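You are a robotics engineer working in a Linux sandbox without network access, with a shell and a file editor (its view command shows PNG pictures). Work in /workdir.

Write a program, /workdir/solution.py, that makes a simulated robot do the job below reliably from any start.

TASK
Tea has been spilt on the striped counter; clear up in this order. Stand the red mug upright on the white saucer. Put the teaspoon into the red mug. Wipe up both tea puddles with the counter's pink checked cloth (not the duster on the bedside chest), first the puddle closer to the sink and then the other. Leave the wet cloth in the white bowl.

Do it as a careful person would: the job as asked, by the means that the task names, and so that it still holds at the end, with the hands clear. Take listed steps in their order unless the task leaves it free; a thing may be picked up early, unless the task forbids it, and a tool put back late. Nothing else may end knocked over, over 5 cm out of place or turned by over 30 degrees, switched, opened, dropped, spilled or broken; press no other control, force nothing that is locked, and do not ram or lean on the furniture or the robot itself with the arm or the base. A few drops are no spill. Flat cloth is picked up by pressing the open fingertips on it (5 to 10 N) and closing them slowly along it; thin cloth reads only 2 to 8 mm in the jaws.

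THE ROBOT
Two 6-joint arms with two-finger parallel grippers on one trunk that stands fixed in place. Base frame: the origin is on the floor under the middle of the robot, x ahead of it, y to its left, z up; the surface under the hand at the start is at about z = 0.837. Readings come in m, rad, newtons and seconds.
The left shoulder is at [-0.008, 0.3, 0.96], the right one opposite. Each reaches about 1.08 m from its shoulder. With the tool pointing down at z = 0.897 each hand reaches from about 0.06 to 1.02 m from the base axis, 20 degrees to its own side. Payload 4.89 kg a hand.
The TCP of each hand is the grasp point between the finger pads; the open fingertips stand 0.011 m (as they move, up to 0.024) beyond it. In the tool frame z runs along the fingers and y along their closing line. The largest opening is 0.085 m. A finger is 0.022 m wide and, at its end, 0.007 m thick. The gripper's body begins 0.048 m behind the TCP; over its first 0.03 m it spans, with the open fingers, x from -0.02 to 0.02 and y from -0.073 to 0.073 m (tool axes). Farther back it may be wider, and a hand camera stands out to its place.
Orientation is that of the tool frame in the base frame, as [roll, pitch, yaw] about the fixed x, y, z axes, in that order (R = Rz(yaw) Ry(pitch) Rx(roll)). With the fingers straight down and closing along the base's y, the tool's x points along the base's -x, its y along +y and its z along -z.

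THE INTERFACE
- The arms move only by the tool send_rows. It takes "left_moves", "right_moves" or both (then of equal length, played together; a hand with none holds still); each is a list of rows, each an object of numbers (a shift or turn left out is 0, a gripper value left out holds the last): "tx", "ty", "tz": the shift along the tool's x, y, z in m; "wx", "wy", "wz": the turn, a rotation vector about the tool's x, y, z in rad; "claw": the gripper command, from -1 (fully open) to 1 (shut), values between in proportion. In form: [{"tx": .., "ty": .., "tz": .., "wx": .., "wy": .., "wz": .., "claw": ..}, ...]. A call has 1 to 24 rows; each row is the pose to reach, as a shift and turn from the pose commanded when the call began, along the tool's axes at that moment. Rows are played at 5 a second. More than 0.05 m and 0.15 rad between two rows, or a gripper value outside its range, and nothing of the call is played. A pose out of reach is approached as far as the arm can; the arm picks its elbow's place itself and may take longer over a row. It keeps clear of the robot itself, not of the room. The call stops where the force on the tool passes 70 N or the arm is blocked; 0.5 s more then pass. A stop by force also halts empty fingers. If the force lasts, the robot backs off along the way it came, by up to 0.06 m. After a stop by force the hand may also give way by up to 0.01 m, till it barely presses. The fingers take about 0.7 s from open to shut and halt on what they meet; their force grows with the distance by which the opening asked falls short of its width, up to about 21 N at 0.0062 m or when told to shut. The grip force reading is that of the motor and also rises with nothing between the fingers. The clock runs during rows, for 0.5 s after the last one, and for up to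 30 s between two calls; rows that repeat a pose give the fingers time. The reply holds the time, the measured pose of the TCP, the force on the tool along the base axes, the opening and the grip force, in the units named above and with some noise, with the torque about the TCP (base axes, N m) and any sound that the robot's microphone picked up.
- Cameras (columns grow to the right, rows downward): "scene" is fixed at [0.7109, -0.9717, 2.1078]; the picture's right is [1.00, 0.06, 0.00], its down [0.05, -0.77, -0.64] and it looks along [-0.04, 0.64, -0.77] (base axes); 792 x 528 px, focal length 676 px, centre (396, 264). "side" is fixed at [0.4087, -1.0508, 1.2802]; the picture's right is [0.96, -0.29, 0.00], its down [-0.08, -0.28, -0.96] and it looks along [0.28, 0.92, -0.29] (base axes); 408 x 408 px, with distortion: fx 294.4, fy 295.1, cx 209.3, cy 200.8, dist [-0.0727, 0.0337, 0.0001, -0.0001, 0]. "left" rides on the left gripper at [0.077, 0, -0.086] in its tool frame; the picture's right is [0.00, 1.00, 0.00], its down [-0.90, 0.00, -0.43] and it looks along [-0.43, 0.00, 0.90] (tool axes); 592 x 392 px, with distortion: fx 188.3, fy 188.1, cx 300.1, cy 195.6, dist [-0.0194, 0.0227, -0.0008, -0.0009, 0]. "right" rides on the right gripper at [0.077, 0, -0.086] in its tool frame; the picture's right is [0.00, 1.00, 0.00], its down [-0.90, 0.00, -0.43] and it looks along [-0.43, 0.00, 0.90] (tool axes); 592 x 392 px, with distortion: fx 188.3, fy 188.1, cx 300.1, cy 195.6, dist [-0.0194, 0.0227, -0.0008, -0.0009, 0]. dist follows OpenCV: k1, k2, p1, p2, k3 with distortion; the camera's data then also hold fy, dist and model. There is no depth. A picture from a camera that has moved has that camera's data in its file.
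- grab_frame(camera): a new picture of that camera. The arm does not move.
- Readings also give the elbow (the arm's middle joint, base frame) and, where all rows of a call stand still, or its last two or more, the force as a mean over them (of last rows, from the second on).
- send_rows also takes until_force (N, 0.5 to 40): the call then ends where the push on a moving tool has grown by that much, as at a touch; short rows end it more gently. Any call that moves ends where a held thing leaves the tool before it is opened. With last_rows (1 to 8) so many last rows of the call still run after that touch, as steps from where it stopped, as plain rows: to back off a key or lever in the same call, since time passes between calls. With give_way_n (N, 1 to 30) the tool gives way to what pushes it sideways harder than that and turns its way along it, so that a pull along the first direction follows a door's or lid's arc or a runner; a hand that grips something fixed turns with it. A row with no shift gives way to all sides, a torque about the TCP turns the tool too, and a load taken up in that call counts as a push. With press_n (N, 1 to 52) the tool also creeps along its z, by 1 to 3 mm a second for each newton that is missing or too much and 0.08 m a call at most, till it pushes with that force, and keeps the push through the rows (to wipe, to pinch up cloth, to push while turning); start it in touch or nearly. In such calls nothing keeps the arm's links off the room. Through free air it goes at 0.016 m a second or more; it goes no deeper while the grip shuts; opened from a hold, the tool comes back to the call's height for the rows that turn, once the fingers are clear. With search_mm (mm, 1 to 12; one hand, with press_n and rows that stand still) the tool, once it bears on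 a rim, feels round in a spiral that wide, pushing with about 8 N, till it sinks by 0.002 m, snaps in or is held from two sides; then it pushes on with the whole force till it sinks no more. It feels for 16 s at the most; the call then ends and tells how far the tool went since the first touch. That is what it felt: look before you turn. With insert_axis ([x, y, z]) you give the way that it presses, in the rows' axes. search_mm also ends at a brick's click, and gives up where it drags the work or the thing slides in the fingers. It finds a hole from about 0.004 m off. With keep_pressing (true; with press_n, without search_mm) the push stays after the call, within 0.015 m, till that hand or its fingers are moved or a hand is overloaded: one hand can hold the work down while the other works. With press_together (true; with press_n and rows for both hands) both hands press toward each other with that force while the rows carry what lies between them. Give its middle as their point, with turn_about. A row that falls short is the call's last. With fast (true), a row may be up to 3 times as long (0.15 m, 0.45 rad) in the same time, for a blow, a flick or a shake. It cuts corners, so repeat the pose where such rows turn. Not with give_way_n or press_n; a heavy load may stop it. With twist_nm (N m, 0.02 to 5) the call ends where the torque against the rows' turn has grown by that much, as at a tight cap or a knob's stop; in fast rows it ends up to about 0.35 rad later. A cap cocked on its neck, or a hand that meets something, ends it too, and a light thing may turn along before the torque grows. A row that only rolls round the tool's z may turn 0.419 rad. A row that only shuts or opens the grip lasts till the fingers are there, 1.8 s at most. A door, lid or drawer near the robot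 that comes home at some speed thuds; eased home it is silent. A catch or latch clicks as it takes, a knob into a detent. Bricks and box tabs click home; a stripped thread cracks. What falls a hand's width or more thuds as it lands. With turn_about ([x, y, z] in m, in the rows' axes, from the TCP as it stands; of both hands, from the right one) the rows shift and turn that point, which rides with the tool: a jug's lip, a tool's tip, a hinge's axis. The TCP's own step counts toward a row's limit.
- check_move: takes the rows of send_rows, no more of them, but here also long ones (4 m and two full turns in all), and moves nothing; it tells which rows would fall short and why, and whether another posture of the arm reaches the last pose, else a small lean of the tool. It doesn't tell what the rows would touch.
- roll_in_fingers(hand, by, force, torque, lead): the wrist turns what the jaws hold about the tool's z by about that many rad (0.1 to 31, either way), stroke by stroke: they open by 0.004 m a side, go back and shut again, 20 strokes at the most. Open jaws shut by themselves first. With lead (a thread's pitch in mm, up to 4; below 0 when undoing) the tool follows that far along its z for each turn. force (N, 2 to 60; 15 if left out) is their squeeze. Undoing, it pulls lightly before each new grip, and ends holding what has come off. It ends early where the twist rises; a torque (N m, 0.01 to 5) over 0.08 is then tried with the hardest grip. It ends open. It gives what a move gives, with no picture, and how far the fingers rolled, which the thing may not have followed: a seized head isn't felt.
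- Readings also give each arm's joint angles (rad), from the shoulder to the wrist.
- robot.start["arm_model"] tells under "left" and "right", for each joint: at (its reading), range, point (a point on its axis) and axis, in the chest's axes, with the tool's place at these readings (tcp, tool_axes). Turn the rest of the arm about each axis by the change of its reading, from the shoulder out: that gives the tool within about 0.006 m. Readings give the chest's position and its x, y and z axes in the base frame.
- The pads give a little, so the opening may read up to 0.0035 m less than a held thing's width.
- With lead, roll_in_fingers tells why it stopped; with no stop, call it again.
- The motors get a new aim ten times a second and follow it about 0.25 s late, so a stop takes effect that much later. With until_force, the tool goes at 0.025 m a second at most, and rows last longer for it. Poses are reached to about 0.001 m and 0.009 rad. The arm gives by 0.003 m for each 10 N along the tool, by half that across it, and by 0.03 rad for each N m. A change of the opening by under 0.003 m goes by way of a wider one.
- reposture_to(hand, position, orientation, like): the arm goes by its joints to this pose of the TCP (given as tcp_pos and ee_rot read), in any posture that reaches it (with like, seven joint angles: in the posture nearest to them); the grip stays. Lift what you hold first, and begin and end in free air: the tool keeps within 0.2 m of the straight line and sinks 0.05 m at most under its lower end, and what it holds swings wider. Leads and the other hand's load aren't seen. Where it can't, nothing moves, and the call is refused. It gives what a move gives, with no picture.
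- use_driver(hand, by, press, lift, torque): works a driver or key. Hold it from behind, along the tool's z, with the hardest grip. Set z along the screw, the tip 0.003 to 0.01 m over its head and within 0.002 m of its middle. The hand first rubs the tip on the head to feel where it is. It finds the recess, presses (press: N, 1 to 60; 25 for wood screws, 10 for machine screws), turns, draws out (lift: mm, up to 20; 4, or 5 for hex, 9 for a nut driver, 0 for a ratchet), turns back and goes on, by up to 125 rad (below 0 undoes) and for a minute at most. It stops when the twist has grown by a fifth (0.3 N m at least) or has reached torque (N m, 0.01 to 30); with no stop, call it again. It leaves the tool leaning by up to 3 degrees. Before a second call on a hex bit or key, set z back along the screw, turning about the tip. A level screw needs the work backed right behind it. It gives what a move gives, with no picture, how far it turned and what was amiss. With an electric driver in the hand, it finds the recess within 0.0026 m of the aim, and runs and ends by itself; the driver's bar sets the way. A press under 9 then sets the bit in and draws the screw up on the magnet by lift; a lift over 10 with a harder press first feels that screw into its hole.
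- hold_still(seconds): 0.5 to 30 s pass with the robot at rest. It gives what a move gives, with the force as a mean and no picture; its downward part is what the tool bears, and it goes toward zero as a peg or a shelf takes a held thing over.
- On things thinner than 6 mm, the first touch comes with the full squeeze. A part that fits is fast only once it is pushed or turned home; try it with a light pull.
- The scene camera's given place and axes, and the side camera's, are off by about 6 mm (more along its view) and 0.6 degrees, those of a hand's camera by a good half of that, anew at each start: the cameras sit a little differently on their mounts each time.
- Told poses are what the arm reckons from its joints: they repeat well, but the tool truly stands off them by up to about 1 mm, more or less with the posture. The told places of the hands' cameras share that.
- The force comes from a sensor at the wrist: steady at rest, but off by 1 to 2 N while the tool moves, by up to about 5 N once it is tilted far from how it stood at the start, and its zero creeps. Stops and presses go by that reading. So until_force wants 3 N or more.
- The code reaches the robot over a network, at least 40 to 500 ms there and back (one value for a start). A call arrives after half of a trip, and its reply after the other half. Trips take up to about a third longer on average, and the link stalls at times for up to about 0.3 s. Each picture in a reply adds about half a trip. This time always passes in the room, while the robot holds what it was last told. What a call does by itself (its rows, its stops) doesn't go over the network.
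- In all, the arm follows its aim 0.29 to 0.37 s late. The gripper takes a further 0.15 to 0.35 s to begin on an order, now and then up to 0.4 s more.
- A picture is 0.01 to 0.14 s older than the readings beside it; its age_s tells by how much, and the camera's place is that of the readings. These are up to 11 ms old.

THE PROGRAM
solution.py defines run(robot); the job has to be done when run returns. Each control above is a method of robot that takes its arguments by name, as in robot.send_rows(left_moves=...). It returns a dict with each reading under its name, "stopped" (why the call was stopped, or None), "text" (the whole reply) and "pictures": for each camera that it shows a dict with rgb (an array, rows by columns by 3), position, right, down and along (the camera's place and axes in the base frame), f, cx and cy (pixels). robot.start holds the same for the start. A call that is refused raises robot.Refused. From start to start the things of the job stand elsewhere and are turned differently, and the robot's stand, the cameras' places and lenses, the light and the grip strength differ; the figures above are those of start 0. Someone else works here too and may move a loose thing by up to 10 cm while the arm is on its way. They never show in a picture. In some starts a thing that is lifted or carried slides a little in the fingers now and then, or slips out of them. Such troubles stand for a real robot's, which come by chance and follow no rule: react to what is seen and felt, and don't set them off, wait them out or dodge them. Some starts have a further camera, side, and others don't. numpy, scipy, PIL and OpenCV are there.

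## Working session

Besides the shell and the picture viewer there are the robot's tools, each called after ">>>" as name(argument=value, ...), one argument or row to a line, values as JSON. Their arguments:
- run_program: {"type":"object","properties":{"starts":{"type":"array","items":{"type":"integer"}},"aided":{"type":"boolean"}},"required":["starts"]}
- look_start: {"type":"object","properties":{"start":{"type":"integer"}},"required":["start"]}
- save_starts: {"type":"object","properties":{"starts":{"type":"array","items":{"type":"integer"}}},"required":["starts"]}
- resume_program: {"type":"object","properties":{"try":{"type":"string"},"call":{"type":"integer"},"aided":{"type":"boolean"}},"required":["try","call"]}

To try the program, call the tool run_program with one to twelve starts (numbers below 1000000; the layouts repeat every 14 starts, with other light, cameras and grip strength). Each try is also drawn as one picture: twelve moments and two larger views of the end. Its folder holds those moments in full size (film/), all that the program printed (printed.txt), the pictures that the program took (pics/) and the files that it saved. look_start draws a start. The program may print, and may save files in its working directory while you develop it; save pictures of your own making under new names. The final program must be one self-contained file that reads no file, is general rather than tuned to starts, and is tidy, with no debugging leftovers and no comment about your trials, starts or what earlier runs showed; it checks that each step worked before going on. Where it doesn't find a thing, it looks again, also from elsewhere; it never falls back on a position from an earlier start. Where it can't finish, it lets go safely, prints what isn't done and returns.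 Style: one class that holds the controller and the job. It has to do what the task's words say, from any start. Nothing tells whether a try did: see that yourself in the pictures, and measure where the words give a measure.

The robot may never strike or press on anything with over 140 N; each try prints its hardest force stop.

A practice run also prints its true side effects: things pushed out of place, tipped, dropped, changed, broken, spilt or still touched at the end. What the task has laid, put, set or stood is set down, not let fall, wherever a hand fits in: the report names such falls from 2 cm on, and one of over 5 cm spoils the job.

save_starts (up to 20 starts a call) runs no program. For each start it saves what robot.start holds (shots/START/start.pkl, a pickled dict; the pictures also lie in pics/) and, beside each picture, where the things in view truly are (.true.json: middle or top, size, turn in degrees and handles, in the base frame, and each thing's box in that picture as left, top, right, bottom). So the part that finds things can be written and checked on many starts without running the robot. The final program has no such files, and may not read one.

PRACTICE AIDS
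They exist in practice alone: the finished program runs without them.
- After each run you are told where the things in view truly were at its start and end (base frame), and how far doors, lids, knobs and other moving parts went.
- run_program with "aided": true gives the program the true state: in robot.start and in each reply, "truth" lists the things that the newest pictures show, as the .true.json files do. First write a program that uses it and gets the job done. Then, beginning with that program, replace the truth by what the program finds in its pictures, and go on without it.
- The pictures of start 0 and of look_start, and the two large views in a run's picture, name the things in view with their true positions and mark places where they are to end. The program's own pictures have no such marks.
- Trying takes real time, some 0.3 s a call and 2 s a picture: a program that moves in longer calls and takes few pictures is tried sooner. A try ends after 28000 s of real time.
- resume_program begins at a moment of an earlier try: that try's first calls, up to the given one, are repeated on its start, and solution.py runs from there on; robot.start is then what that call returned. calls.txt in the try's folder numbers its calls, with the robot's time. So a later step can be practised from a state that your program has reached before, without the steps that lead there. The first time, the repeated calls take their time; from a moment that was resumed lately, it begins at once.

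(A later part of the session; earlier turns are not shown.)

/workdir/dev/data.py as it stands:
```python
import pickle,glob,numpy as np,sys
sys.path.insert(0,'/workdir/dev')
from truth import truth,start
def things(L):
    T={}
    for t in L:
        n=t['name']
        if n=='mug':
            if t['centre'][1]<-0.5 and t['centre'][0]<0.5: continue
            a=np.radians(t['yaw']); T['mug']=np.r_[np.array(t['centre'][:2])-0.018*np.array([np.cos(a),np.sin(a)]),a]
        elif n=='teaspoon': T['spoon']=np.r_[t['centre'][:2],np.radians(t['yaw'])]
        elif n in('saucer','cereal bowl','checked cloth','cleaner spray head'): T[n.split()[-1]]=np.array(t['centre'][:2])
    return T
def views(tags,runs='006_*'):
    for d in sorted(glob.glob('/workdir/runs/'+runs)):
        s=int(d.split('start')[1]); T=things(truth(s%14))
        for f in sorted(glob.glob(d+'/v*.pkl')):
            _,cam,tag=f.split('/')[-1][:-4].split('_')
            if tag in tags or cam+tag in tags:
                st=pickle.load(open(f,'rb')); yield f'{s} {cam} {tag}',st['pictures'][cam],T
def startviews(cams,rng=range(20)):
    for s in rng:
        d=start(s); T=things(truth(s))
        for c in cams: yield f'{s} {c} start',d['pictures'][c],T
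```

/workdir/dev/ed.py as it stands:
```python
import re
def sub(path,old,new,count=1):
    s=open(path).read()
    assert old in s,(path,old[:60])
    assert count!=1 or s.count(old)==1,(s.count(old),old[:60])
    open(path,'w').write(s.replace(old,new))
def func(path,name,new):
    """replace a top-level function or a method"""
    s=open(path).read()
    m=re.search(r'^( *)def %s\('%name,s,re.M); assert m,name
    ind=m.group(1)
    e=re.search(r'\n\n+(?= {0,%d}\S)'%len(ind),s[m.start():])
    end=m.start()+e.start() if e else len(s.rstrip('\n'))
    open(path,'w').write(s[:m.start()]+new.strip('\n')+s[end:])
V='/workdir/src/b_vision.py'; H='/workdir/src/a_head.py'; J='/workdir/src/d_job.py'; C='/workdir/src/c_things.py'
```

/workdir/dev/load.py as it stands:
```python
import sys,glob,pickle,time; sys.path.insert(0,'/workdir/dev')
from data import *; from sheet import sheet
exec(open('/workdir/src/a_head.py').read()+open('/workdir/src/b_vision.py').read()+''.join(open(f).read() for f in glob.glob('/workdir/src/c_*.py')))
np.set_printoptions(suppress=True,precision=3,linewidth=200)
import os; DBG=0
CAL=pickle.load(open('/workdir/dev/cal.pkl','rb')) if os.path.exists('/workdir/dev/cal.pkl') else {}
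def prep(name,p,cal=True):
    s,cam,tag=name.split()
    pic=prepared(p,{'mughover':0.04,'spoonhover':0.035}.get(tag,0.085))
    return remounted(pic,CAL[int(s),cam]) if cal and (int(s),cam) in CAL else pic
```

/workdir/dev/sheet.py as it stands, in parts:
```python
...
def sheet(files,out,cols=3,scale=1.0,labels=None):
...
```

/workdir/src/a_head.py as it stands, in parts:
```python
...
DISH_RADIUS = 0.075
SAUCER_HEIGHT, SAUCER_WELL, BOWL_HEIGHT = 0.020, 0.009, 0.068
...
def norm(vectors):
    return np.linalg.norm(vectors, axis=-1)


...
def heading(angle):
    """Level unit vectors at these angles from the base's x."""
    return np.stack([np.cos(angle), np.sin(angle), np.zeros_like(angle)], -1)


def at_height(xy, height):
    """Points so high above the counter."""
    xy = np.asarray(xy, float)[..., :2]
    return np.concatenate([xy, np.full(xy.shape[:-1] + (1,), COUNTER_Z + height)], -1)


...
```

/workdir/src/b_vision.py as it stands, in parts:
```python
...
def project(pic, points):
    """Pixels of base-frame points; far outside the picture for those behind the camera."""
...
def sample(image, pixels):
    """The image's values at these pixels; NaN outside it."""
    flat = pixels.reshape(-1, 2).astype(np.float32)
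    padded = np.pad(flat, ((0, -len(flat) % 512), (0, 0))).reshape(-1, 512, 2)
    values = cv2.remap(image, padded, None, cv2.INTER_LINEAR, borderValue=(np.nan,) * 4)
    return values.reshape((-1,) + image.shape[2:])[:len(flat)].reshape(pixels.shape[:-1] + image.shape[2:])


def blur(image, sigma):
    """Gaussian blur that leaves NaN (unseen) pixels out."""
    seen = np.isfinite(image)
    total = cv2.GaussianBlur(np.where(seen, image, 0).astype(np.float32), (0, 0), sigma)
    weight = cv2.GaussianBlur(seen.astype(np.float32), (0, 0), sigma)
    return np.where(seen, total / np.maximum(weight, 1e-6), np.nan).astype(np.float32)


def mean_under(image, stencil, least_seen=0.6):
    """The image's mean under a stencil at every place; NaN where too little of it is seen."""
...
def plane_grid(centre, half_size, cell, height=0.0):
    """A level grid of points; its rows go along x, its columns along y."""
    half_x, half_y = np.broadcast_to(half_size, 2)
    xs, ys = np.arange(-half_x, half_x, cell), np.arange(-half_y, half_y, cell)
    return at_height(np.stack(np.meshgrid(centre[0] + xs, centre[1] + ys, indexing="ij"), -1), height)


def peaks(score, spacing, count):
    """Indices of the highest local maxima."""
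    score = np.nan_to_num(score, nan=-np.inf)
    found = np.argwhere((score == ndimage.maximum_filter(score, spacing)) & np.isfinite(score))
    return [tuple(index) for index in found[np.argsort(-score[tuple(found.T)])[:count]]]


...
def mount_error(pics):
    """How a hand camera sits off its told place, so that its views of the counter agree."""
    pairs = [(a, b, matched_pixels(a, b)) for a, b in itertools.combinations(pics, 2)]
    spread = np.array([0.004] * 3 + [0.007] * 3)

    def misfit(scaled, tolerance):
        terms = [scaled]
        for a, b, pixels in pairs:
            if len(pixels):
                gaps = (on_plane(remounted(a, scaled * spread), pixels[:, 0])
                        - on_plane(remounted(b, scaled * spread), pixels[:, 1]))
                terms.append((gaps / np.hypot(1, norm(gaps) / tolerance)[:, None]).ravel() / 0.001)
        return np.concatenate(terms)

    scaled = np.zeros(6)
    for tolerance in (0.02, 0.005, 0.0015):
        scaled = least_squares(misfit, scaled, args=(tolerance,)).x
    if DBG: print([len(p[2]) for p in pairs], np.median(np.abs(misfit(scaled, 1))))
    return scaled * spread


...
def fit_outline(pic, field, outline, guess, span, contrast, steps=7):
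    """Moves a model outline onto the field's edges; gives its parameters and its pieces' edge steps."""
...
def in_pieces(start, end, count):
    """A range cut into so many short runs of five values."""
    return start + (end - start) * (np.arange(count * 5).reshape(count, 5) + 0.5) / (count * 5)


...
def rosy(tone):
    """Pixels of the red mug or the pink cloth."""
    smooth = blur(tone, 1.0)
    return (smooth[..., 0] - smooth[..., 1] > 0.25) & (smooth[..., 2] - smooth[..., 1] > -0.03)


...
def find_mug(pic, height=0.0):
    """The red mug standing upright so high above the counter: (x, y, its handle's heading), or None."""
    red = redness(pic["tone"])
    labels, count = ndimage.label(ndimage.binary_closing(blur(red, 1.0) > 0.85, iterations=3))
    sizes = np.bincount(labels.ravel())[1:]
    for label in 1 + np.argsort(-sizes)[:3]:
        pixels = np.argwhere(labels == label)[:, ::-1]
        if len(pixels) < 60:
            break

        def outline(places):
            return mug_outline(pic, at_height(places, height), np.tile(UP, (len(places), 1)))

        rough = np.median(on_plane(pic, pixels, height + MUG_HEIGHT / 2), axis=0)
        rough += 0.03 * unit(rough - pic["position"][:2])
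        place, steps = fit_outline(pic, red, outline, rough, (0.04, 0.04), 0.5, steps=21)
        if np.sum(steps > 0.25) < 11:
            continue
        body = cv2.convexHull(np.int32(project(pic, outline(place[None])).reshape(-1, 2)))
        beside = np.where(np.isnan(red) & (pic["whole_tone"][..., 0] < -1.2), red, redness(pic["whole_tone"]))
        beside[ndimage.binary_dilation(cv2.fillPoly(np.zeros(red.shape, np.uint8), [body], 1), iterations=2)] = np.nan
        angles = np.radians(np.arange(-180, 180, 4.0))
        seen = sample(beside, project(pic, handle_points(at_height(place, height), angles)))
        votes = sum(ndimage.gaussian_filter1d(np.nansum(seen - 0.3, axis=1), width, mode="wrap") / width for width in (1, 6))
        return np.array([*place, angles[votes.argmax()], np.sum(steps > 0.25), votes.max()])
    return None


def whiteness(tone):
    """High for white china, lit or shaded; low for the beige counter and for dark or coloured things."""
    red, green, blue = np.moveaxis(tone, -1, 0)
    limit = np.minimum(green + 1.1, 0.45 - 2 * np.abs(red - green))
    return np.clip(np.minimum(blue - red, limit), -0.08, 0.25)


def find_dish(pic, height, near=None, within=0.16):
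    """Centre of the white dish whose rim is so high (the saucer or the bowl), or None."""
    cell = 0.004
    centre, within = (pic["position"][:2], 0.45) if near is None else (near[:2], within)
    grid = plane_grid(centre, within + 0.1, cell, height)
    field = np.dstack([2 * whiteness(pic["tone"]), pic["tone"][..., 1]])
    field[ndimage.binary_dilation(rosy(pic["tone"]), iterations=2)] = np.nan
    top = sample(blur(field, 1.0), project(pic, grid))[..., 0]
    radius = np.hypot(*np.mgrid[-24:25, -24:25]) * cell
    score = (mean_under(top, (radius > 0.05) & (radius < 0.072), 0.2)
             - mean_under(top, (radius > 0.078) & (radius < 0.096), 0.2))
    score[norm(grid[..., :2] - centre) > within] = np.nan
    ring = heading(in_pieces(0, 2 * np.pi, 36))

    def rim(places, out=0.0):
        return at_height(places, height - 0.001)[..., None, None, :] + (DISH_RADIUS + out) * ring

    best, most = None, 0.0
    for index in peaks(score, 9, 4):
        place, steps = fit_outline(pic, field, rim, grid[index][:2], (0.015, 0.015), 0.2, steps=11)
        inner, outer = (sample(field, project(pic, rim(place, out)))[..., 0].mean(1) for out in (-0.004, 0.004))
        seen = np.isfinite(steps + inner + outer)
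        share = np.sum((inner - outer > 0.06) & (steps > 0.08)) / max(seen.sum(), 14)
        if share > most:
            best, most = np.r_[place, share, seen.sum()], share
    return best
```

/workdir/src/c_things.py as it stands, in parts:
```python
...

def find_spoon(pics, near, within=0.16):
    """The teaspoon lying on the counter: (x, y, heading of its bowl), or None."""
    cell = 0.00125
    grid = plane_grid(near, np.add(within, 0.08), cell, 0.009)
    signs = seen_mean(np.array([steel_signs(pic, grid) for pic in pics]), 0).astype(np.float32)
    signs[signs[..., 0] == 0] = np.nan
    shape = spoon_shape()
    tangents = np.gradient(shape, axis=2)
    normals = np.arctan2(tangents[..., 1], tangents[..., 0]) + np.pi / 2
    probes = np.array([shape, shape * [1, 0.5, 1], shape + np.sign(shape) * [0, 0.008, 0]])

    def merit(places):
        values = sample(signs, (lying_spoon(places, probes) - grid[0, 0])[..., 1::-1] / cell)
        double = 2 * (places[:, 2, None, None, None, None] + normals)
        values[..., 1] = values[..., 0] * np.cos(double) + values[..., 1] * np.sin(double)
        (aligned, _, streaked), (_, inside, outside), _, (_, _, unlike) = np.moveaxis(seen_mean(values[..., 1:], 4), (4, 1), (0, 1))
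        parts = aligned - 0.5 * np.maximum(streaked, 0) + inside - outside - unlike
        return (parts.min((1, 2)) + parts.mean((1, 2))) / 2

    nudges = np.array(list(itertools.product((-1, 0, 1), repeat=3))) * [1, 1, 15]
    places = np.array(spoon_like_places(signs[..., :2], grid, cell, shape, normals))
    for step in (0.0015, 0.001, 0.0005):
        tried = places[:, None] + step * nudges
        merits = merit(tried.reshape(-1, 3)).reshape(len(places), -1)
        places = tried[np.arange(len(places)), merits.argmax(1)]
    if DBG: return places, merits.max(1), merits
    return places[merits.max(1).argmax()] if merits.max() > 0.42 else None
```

View /workdir/dev/a.png

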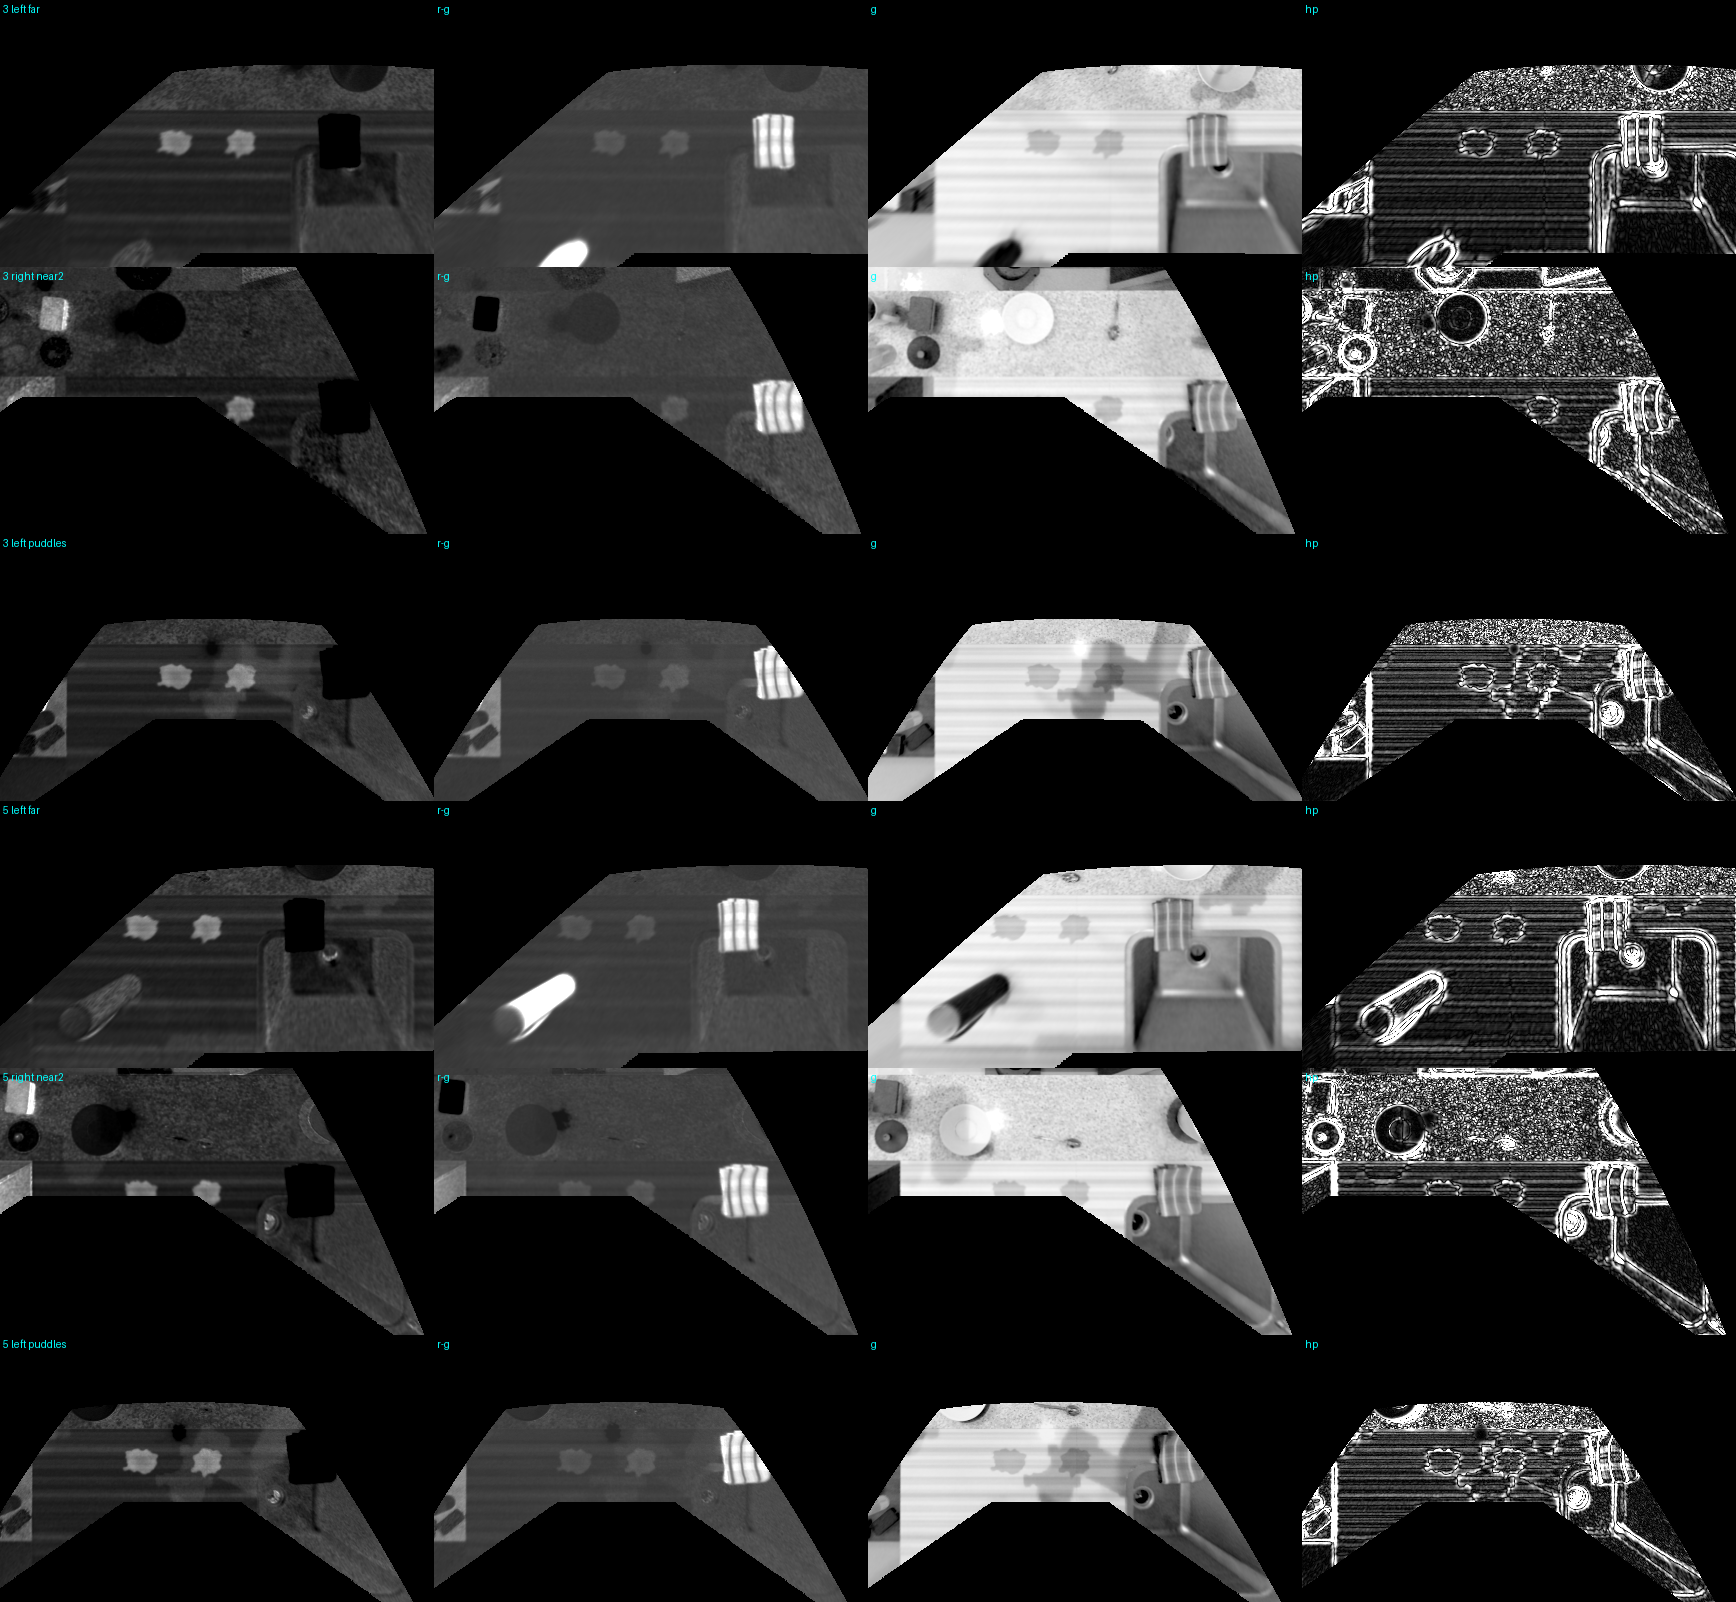

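```bash
cd /workdir/dev; python3 - <<'E'
from ed import *
sub(V,'''    if DBG: print([len(p[2]) for p in pairs], np.median(np.abs(misfit(scaled, 1))))\n''','')
sub(V,'''np.array([*place, angles[votes.argmax()], np.sum(steps > 0.25), votes.max()])''','''np.append(place, angles[votes.argmax()])''')
func(V,'find_dish','''
def find_dish(pics, height, near, within):
    """Centre of the white dish whose rim is so high (the saucer or the bowl), or None."""
    cell = 0.004
    grid = plane_grid(near, np.add(within, 0.1), cell, height)
    radius = np.hypot(*np.mgrid[-24:25, -24:25]) * cell
    ring = heading(in_pieces(0, 2 * np.pi, 36))

    def rim(places, out=0.0):
        return at_height(places, height - 0.001)[..., None, None, :] + (DISH_RADIUS + out) * ring

    best, most = None, 0.55
    for pic in pics:
        field = np.dstack([2 * whiteness(pic["tone"]), pic["tone"][..., 1]])
        field[ndimage.binary_dilation(rosy(pic["tone"]), iterations=2)] = np.nan
        top = sample(blur(field, 1.0), project(pic, grid))[..., 0]
        score = (mean_under(top, (radius > 0.05) & (radius < 0.072), 0.2)
                 - mean_under(top, (radius > 0.078) & (radius < 0.096), 0.2))
        score[(np.abs(grid[..., :2] - near[:2]) > within).any(-1)] = np.nan
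        for index in peaks(score, 9, 4):
            place, steps = fit_outline(pic, field, rim, grid[index][:2], (0.015, 0.015), 0.2, steps=11)
            inner, outer = (sample(field, project(pic, rim(place, out)))[..., 0].mean(1) for out in (-0.004, 0.004))
            seen = np.isfinite(steps + inner + outer)
            share = np.sum((inner - outer > 0.06) & (steps > 0.08)) / (max(seen.sum(), 12) + 6)
            if share > most:
                best, most = place, share
    return best
''')
sub(C,'''    if DBG: return places, merits.max(1), merits\n''','')
sub(C,'''def find_spoon(pics, near, within=0.16):
    """The teaspoon lying on the counter: (x, y, heading of its bowl), or None."""''','''def find_spoon(pics, near, within):
    """The teaspoon lying on the counter: (x, y, heading of its bowl), or None."""''')
s=open(C).read().rstrip('\n')+'''


def patches(mask):
    """The mask's connected patches, the largest first."""
    labels, _ = ndimage.label(mask)
    return [labels == 1 + label for label in np.argsort(-np.bincount(labels.ravel())[1:])[:8]]


def fringe(patch):
    """A narrow band round the patch."""
    return ndimage.binary_dilation(patch, iterations=7) & ~ndimage.binary_dilation(patch, iterations=3)


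def tea_stain(tone):
    """About 0.19 on tea and 0 on clean counter, lit or shaded; NaN on everything else."""
    red, green, blue = np.moveaxis(tone, -1, 0)
    stain = green - blue + 0.06 * green
    return np.where((green > -1.3) & (np.abs(red - green - 0.04) < 0.11) & (np.abs(stain - 0.1) < 0.22), stain, np.nan)


def pink(tone):
    """Pixels of checked cloth."""
    red, green, blue = np.moveaxis(tone, -1, 0)
    return (red - green > 0.12) & (blue - green > 0.33 * (red - green)) & (red > blue) & (red > -1.5)


def top_view(pic, grid):
    return sample(blur(pic["tone"], 0.8), project(pic, grid))


def find_puddles(pics, near, within):
    """The points of each of the two puddles, from the nearest picture that shows both whole, or None."""
    cell = 0.003
    grid, sightings = plane_grid(near, within, cell), []
    for pic in pics:
        stain = tea_stain(top_view(pic, grid))
        puddles = [grid[patch][:, :2] for patch in patches(ndimage.binary_opening(stain > 0.09))
                   if patch.sum() * cell ** 2 > 0.001 and np.mean(stain[fringe(patch)] < 0.07) > 0.8]
        if len(puddles) >= 2:
            distance = max(norm(at_height(points.mean(0), 0.0) - pic["position"]) for points in puddles[:2])
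            sightings.append((distance, puddles[:2]))
    return min(sightings, key=lambda sighting: sighting[0])[1] if sightings else None


def find_cloth(pics, near, within):
    """The points of the pink cloth that has the counter round it (the duster has not), or None."""
    cell = 0.003
    grid, sightings = plane_grid(near, np.add(within, 0.1), cell, 0.015), []
    for pic in pics:
        top = top_view(pic, grid)
        counter = (np.abs(tea_stain(top)) < 0.25) & (top[..., 1] > -0.9)
        for patch in patches(ndimage.binary_closing(pink(top), iterations=3)):
            band = fringe(patch)
            if patch.sum() * cell ** 2 > 0.005 and counter[band].mean() > 0.45 and np.isfinite(top[band]).mean() > 0.9:
                sightings.append((norm(grid[patch].mean(0) - pic["position"]), grid[patch][:, :2]))
    return min(sightings, key=lambda sighting: sighting[0])[1] if sightings else None


def find_sink(pics, near, within):
    """Opposite corners of the sink, the largest dark grey patch in the counter, or None."""
    cell = 0.005
    grid, best = plane_grid(near, within, cell), np.zeros((0, 3))
    for pic in pics:
        top = top_view(pic, grid)
        grey = (top[..., 1] < -0.45) & (np.ptp(top, axis=-1) < 0.2)
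        for patch in patches(ndimage.binary_opening(ndimage.binary_closing(grey, iterations=2), np.ones((21, 21)))):
            if patch.sum() > len(best) and np.mean(top[patch][:, 1] < -0.8) > 0.4:
                best = grid[patch]
    if len(best) * cell ** 2 < 0.06:
        return None
    low, high = np.percentile(best[:, :2], (15, 85), axis=0)
    return np.array([low, high]) + np.outer((-1, 1), (high - low) * 15 / 70)


def find_bottles(pics):
    """Balls (x, y, z, radius) round whatever stands tall and is green or yellow in all of these views."""
    points = np.concatenate([plane_grid(pics[0]["position"], 0.4, 0.01, height).reshape(-1, 3)
                             for height in np.arange(0.05, 0.3, 0.01)])
    for pic in pics:
        red, green, blue = sample(blur(pic["whole_tone"], 1.0), project(pic, points)).T
        points = points[(green > -1.8) & ((green - red > 0.35) | ((green - blue > 0.7) & (red - green < 0.4)))]
    return balls(np.unique(np.round(points / 0.03), axis=0) * 0.03, 0.035)


'''
open(C,'w').write(s)
s=open(H).read().rstrip('\n')+'''


def balls(centres, radius):
    """Rows of (x, y, z, radius)."""
    centres = np.asarray(centres, float)
    return np.concatenate([centres, np.broadcast_to(radius, centres.shape[:-1])[..., None]], -1)


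'''
open(H,'w').write(s)
s=open(V).read().rstrip('\n')+'\n\n\n'; open(V,'w').write(s)
E
cat > t_rest.py <<'E'
from load import *
A=(np.array([0.7,0.05]),(0.45,0.7))
for s in range(1,9):
    vs={n.split(' ',1)[1]:(prep(n,p),T) for n,p,T in views(['far','near','near1','near2','spoonfar','puddles','bowl','saucer'],f'006_start{s}')}
    P=[v[0] for v in vs.values()]; T=vs['left far'][1]; K=T['cloth']; off=K-[0.612,0.313]
    t=time.time()
    pu=find_puddles(P,*A); cl=find_cloth(P,*A); si=find_sink(P,*A); b=find_bottles([vs['right near1'][0],vs['right near2'][0]])
    print(s,'pud',[(p.mean(0)-K,len(p)*9//100) for p in pu],'cloth',cl.mean(0)-K,len(cl)*9//100,'sink',(si-off).ravel(),'bottles',len(b),b.min(0)[:3],b.max(0)[:3],'%.1f'%(time.time()-t))
    t=time.time(); print('   dishes',find_dish(P,SAUCER_HEIGHT,*A)-T['saucer'],find_dish(P,BOWL_HEIGHT,*A)-T['bowl'],'%.1f'%(time.time()-t))
    print('   single cloth',[None if (c:=find_cloth([p],*A)) is None else tuple(np.round(c.mean(0)-K,3).tolist()) for p in P])
    print('   single sink',[None if (c:=find_sink([p],*A)) is None else tuple(np.round(c-off,2).ravel().tolist()) for p in P])
E
python3 t_rest.py
```

```text
1 pud [(array([ 0.012, -0.495]), 56), (array([ 0.014, -0.296]), 52)] cloth [-0.002 -0.003] 173 sink [0.665 0.188 1.    0.638] bottles 103 [ 0.36 -0.84  0.9 ] [ 0.87 -0.45  1.14] 0.9
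   dishes [0.    0.001] [-0.    -0.004] 3.0
   single cloth [(-0.002, -0.003), None, None, None, None, None, None, None, None]
   single sink [(0.66, 0.19, 1.0, 0.64), None, None, (0.69, 0.21, 0.98, 0.56), (0.74, 0.16, 1.09, 0.6), None, None, None, (0.64, 0.15, 0.93, 0.5)]
2 pud [(array([ 0.013, -0.494]), 56), (array([ 0.015, -0.294]), 52)] cloth [ 0.003 -0.001] 174 sink [0.67  0.188 1.005 0.638] bottles 87 [ 0.36 -0.78  0.9 ] [ 0.87 -0.39  1.14] 0.7
   dishes [ 0.003 -0.001] [ 0.001 -0.001] 3.1
   single cloth [(0.003, -0.001), None, None, None, None, None, None, None, None]
   single sink [(0.67, 0.19, 1.01, 0.64), None, None, (0.7, 0.2, 0.98, 0.5), (0.76, 0.12, 1.1, 0.56), None, None, None, (0.7, 0.22, 0.95, 0.51)]
3 pud [(array([ 0.013, -0.489]), 55), (array([ 0.016, -0.291]), 52)] cloth [-0.     0.002] 180 sink [0.672 0.195 0.958 0.63 ] bottles 89 [ 0.42 -0.69  0.9 ] [ 0.6  -0.42  1.11] 0.7
   dishes [0.002 0.003] [0.001 0.002] 2.9
   single cloth [(-0.0, 0.002), None, None, None, None, None, None, None, None]
   single sink [(0.67, 0.19, 0.96, 0.63), None, None, (0.7, 0.22, 0.94, 0.51), (0.73, 0.17, 1.04, 0.56), None, None, None, (0.7, 0.21, 0.95, 0.52)]
4 pud [(array([ 0.017, -0.49 ]), 58), (array([ 0.019, -0.291]), 54)] cloth [0.003 0.002] 167 sink [0.675 0.189 1.075 0.661] bottles 113 [ 0.33 -0.87  0.9 ] [ 0.81 -0.45  1.14] 0.6
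   dishes [ 0.    -0.002] [0.003 0.002] 3.2
   single cloth [(0.003, 0.002), (0.001, 0.002), None, (-0.002, -0.004), None, None, None, None, None]
   single sink [(0.68, 0.19, 1.08, 0.66), None, (0.73, 0.16, 1.12, 0.44), (0.69, 0.21, 0.99, 0.57), (0.75, 0.16, 1.14, 0.63), None, None, None, (0.67, 0.18, 0.96, 0.53)]
5 pud [(array([ 0.014, -0.492]), 56), (array([ 0.017, -0.293]), 53)] cloth [0.001 0.001] 171 sink [0.736 0.14  1.094 0.575] bottles 112 [ 0.36 -0.87  0.9 ] [ 0.87 -0.48  1.14] 0.7
   dishes [-0.001 -0.001] [-0.001 -0.   ] 3.2
   single cloth [(0.001, 0.001), None, None, (-0.003, -0.003), None, None, None, None, None]
   single sink [(0.68, 0.19, 1.0, 0.64), None, (0.72, 0.17, 1.08, 0.45), (0.68, 0.28, 0.96, 0.59), (0.74, 0.14, 1.09, 0.58), None, None, None, (0.65, 0.16, 0.94, 0.52)]
6 pud [(array([ 0.012, -0.491]), 57), (array([ 0.014, -0.293]), 53)] cloth [-0.002 -0.   ] 170 sink [0.741 0.134 1.099 0.641] bottles 115 [ 0.36 -0.87  0.9 ] [ 0.87 -0.48  1.14] 0.7
   dishes [0.001 0.   ] [0. 0.] 2.9
   single cloth [(-0.002, -0.0), None, None, (-0.002, -0.002), None, None, None, None, None]
   single sink [(0.66, 0.19, 1.01, 0.63), None, (0.72, 0.17, 1.07, 0.45), (0.69, 0.28, 0.95, 0.58), (0.74, 0.13, 1.1, 0.64), None, None, None, (0.66, 0.16, 0.96, 0.54)]
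7 pud [(array([ 0.013, -0.491]), 55), (array([ 0.017, -0.292]), 53)] cloth [0.003 0.001] 172 sink [0.746 0.128 1.104 0.607] bottles 107 [ 0.36 -0.81  0.9 ] [ 0.87 -0.45  1.14] 0.6
   dishes [-0.001 -0.   ] [-0.001  0.   ] 3.4
   single cloth [(0.003, 0.001), None, None, (-0.002, -0.002), None, None, None, None, None]
   single sink [(0.67, 0.19, 1.01, 0.64), None, None, (0.69, 0.22, 0.97, 0.57), (0.75, 0.13, 1.1, 0.61), None, None, None, (0.62, 0.15, 0.94, 0.5)]
8 pud [(array([ 0.012, -0.488]), 56), (array([ 0.015, -0.29 ]), 52)] cloth [-0.     0.002] 172 sink [0.664 0.194 1.006 0.636] bottles 102 [ 0.39 -0.78  0.9 ] [ 0.87 -0.45  1.14] 0.8
   dishes [ 0.002 -0.   ] [0.001 0.003] 3.2
   single cloth [(-0.0, 0.002), None, None, None, None, None, None, None, None]
   single sink [(0.66, 0.19, 1.01, 0.64), None, None, (0.7, 0.2, 0.96, 0.5), (0.74, 0.16, 1.09, 0.55), None, None, None, (0.69, 0.2, 0.94, 0.51)]
```

```bash
cd /workdir/dev; cat > t_v.py <<'E'
from load import *
L=[];N=[]
for s in (1,4,5):
  P=[]
  for n,p,T in views(['near1','near2'],f'006_start{s}'):
    pic=prep(n,p); P.append(pic); red,green,blue=np.moveaxis(blur(pic['whole_tone'],1.0),-1,0)
    m=(green > -1.8) & ((green - red > 0.35) | ((green - blue > 0.7) & (red - green < 0.4)))
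    o=p['rgb'].copy(); o[m]=(255,0,255); L.append(o);N.append(n)
  b=find_bottles(P); print(b[b[:,0]>0.66])
  o=p['rgb'].copy()
  for u in project(pic,b[:,:3]): cv2.circle(o,tuple(np.int32(u).tolist()),2,(255,0,0),-1)
  L.append(o);N.append('')
sheet(L,'a.png',3,labels=N)
E
python3 t_v.py
```

```text
[[ 0.78  -0.75   0.96   0.035]
 [ 0.81  -0.78   0.93   0.035]
 [ 0.81  -0.75   0.93   0.035]
 [ 0.81  -0.75   0.96   0.035]
 [ 0.84  -0.81   0.9    0.035]
 [ 0.84  -0.78   0.9    0.035]
 [ 0.84  -0.78   0.93   0.035]
 [ 0.84  -0.75   0.93   0.035]
 [ 0.87  -0.84   0.9    0.035]
 [ 0.87  -0.81   0.9    0.035]
 [ 0.87  -0.78   0.9    0.035]]
[[ 0.75  -0.78   0.93   0.035]
 [ 0.75  -0.78   0.96   0.035]
 [ 0.75  -0.75   0.96   0.035]
 [ 0.78  -0.84   0.9    0.035]
 [ 0.78  -0.81   0.9    0.035]
 [ 0.78  -0.81   0.93   0.035]
 [ 0.78  -0.78   0.93   0.035]
 [ 0.81  -0.87   0.9    0.035]
 [ 0.81  -0.84   0.9    0.035]
 [ 0.81  -0.81   0.9    0.035]]
[[ 0.78  -0.75   0.96   0.035]
 [ 0.78  -0.75   0.99   0.035]
 [ 0.81  -0.81   0.93   0.035]
 [ 0.81  -0.78   0.93   0.035]
 [ 0.81  -0.78   0.96   0.035]
 [ 0.84  -0.87   0.9    0.035]
 [ 0.84  -0.84   0.9    0.035]
 [ 0.84  -0.84   0.93   0.035]
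 [ 0.84  -0.81   0.9    0.035]
 [ 0.84  -0.81   0.93   0.035]
 [ 0.87  -0.87   0.9    0.035]
 [ 0.87  -0.84   0.9    0.035]]
```

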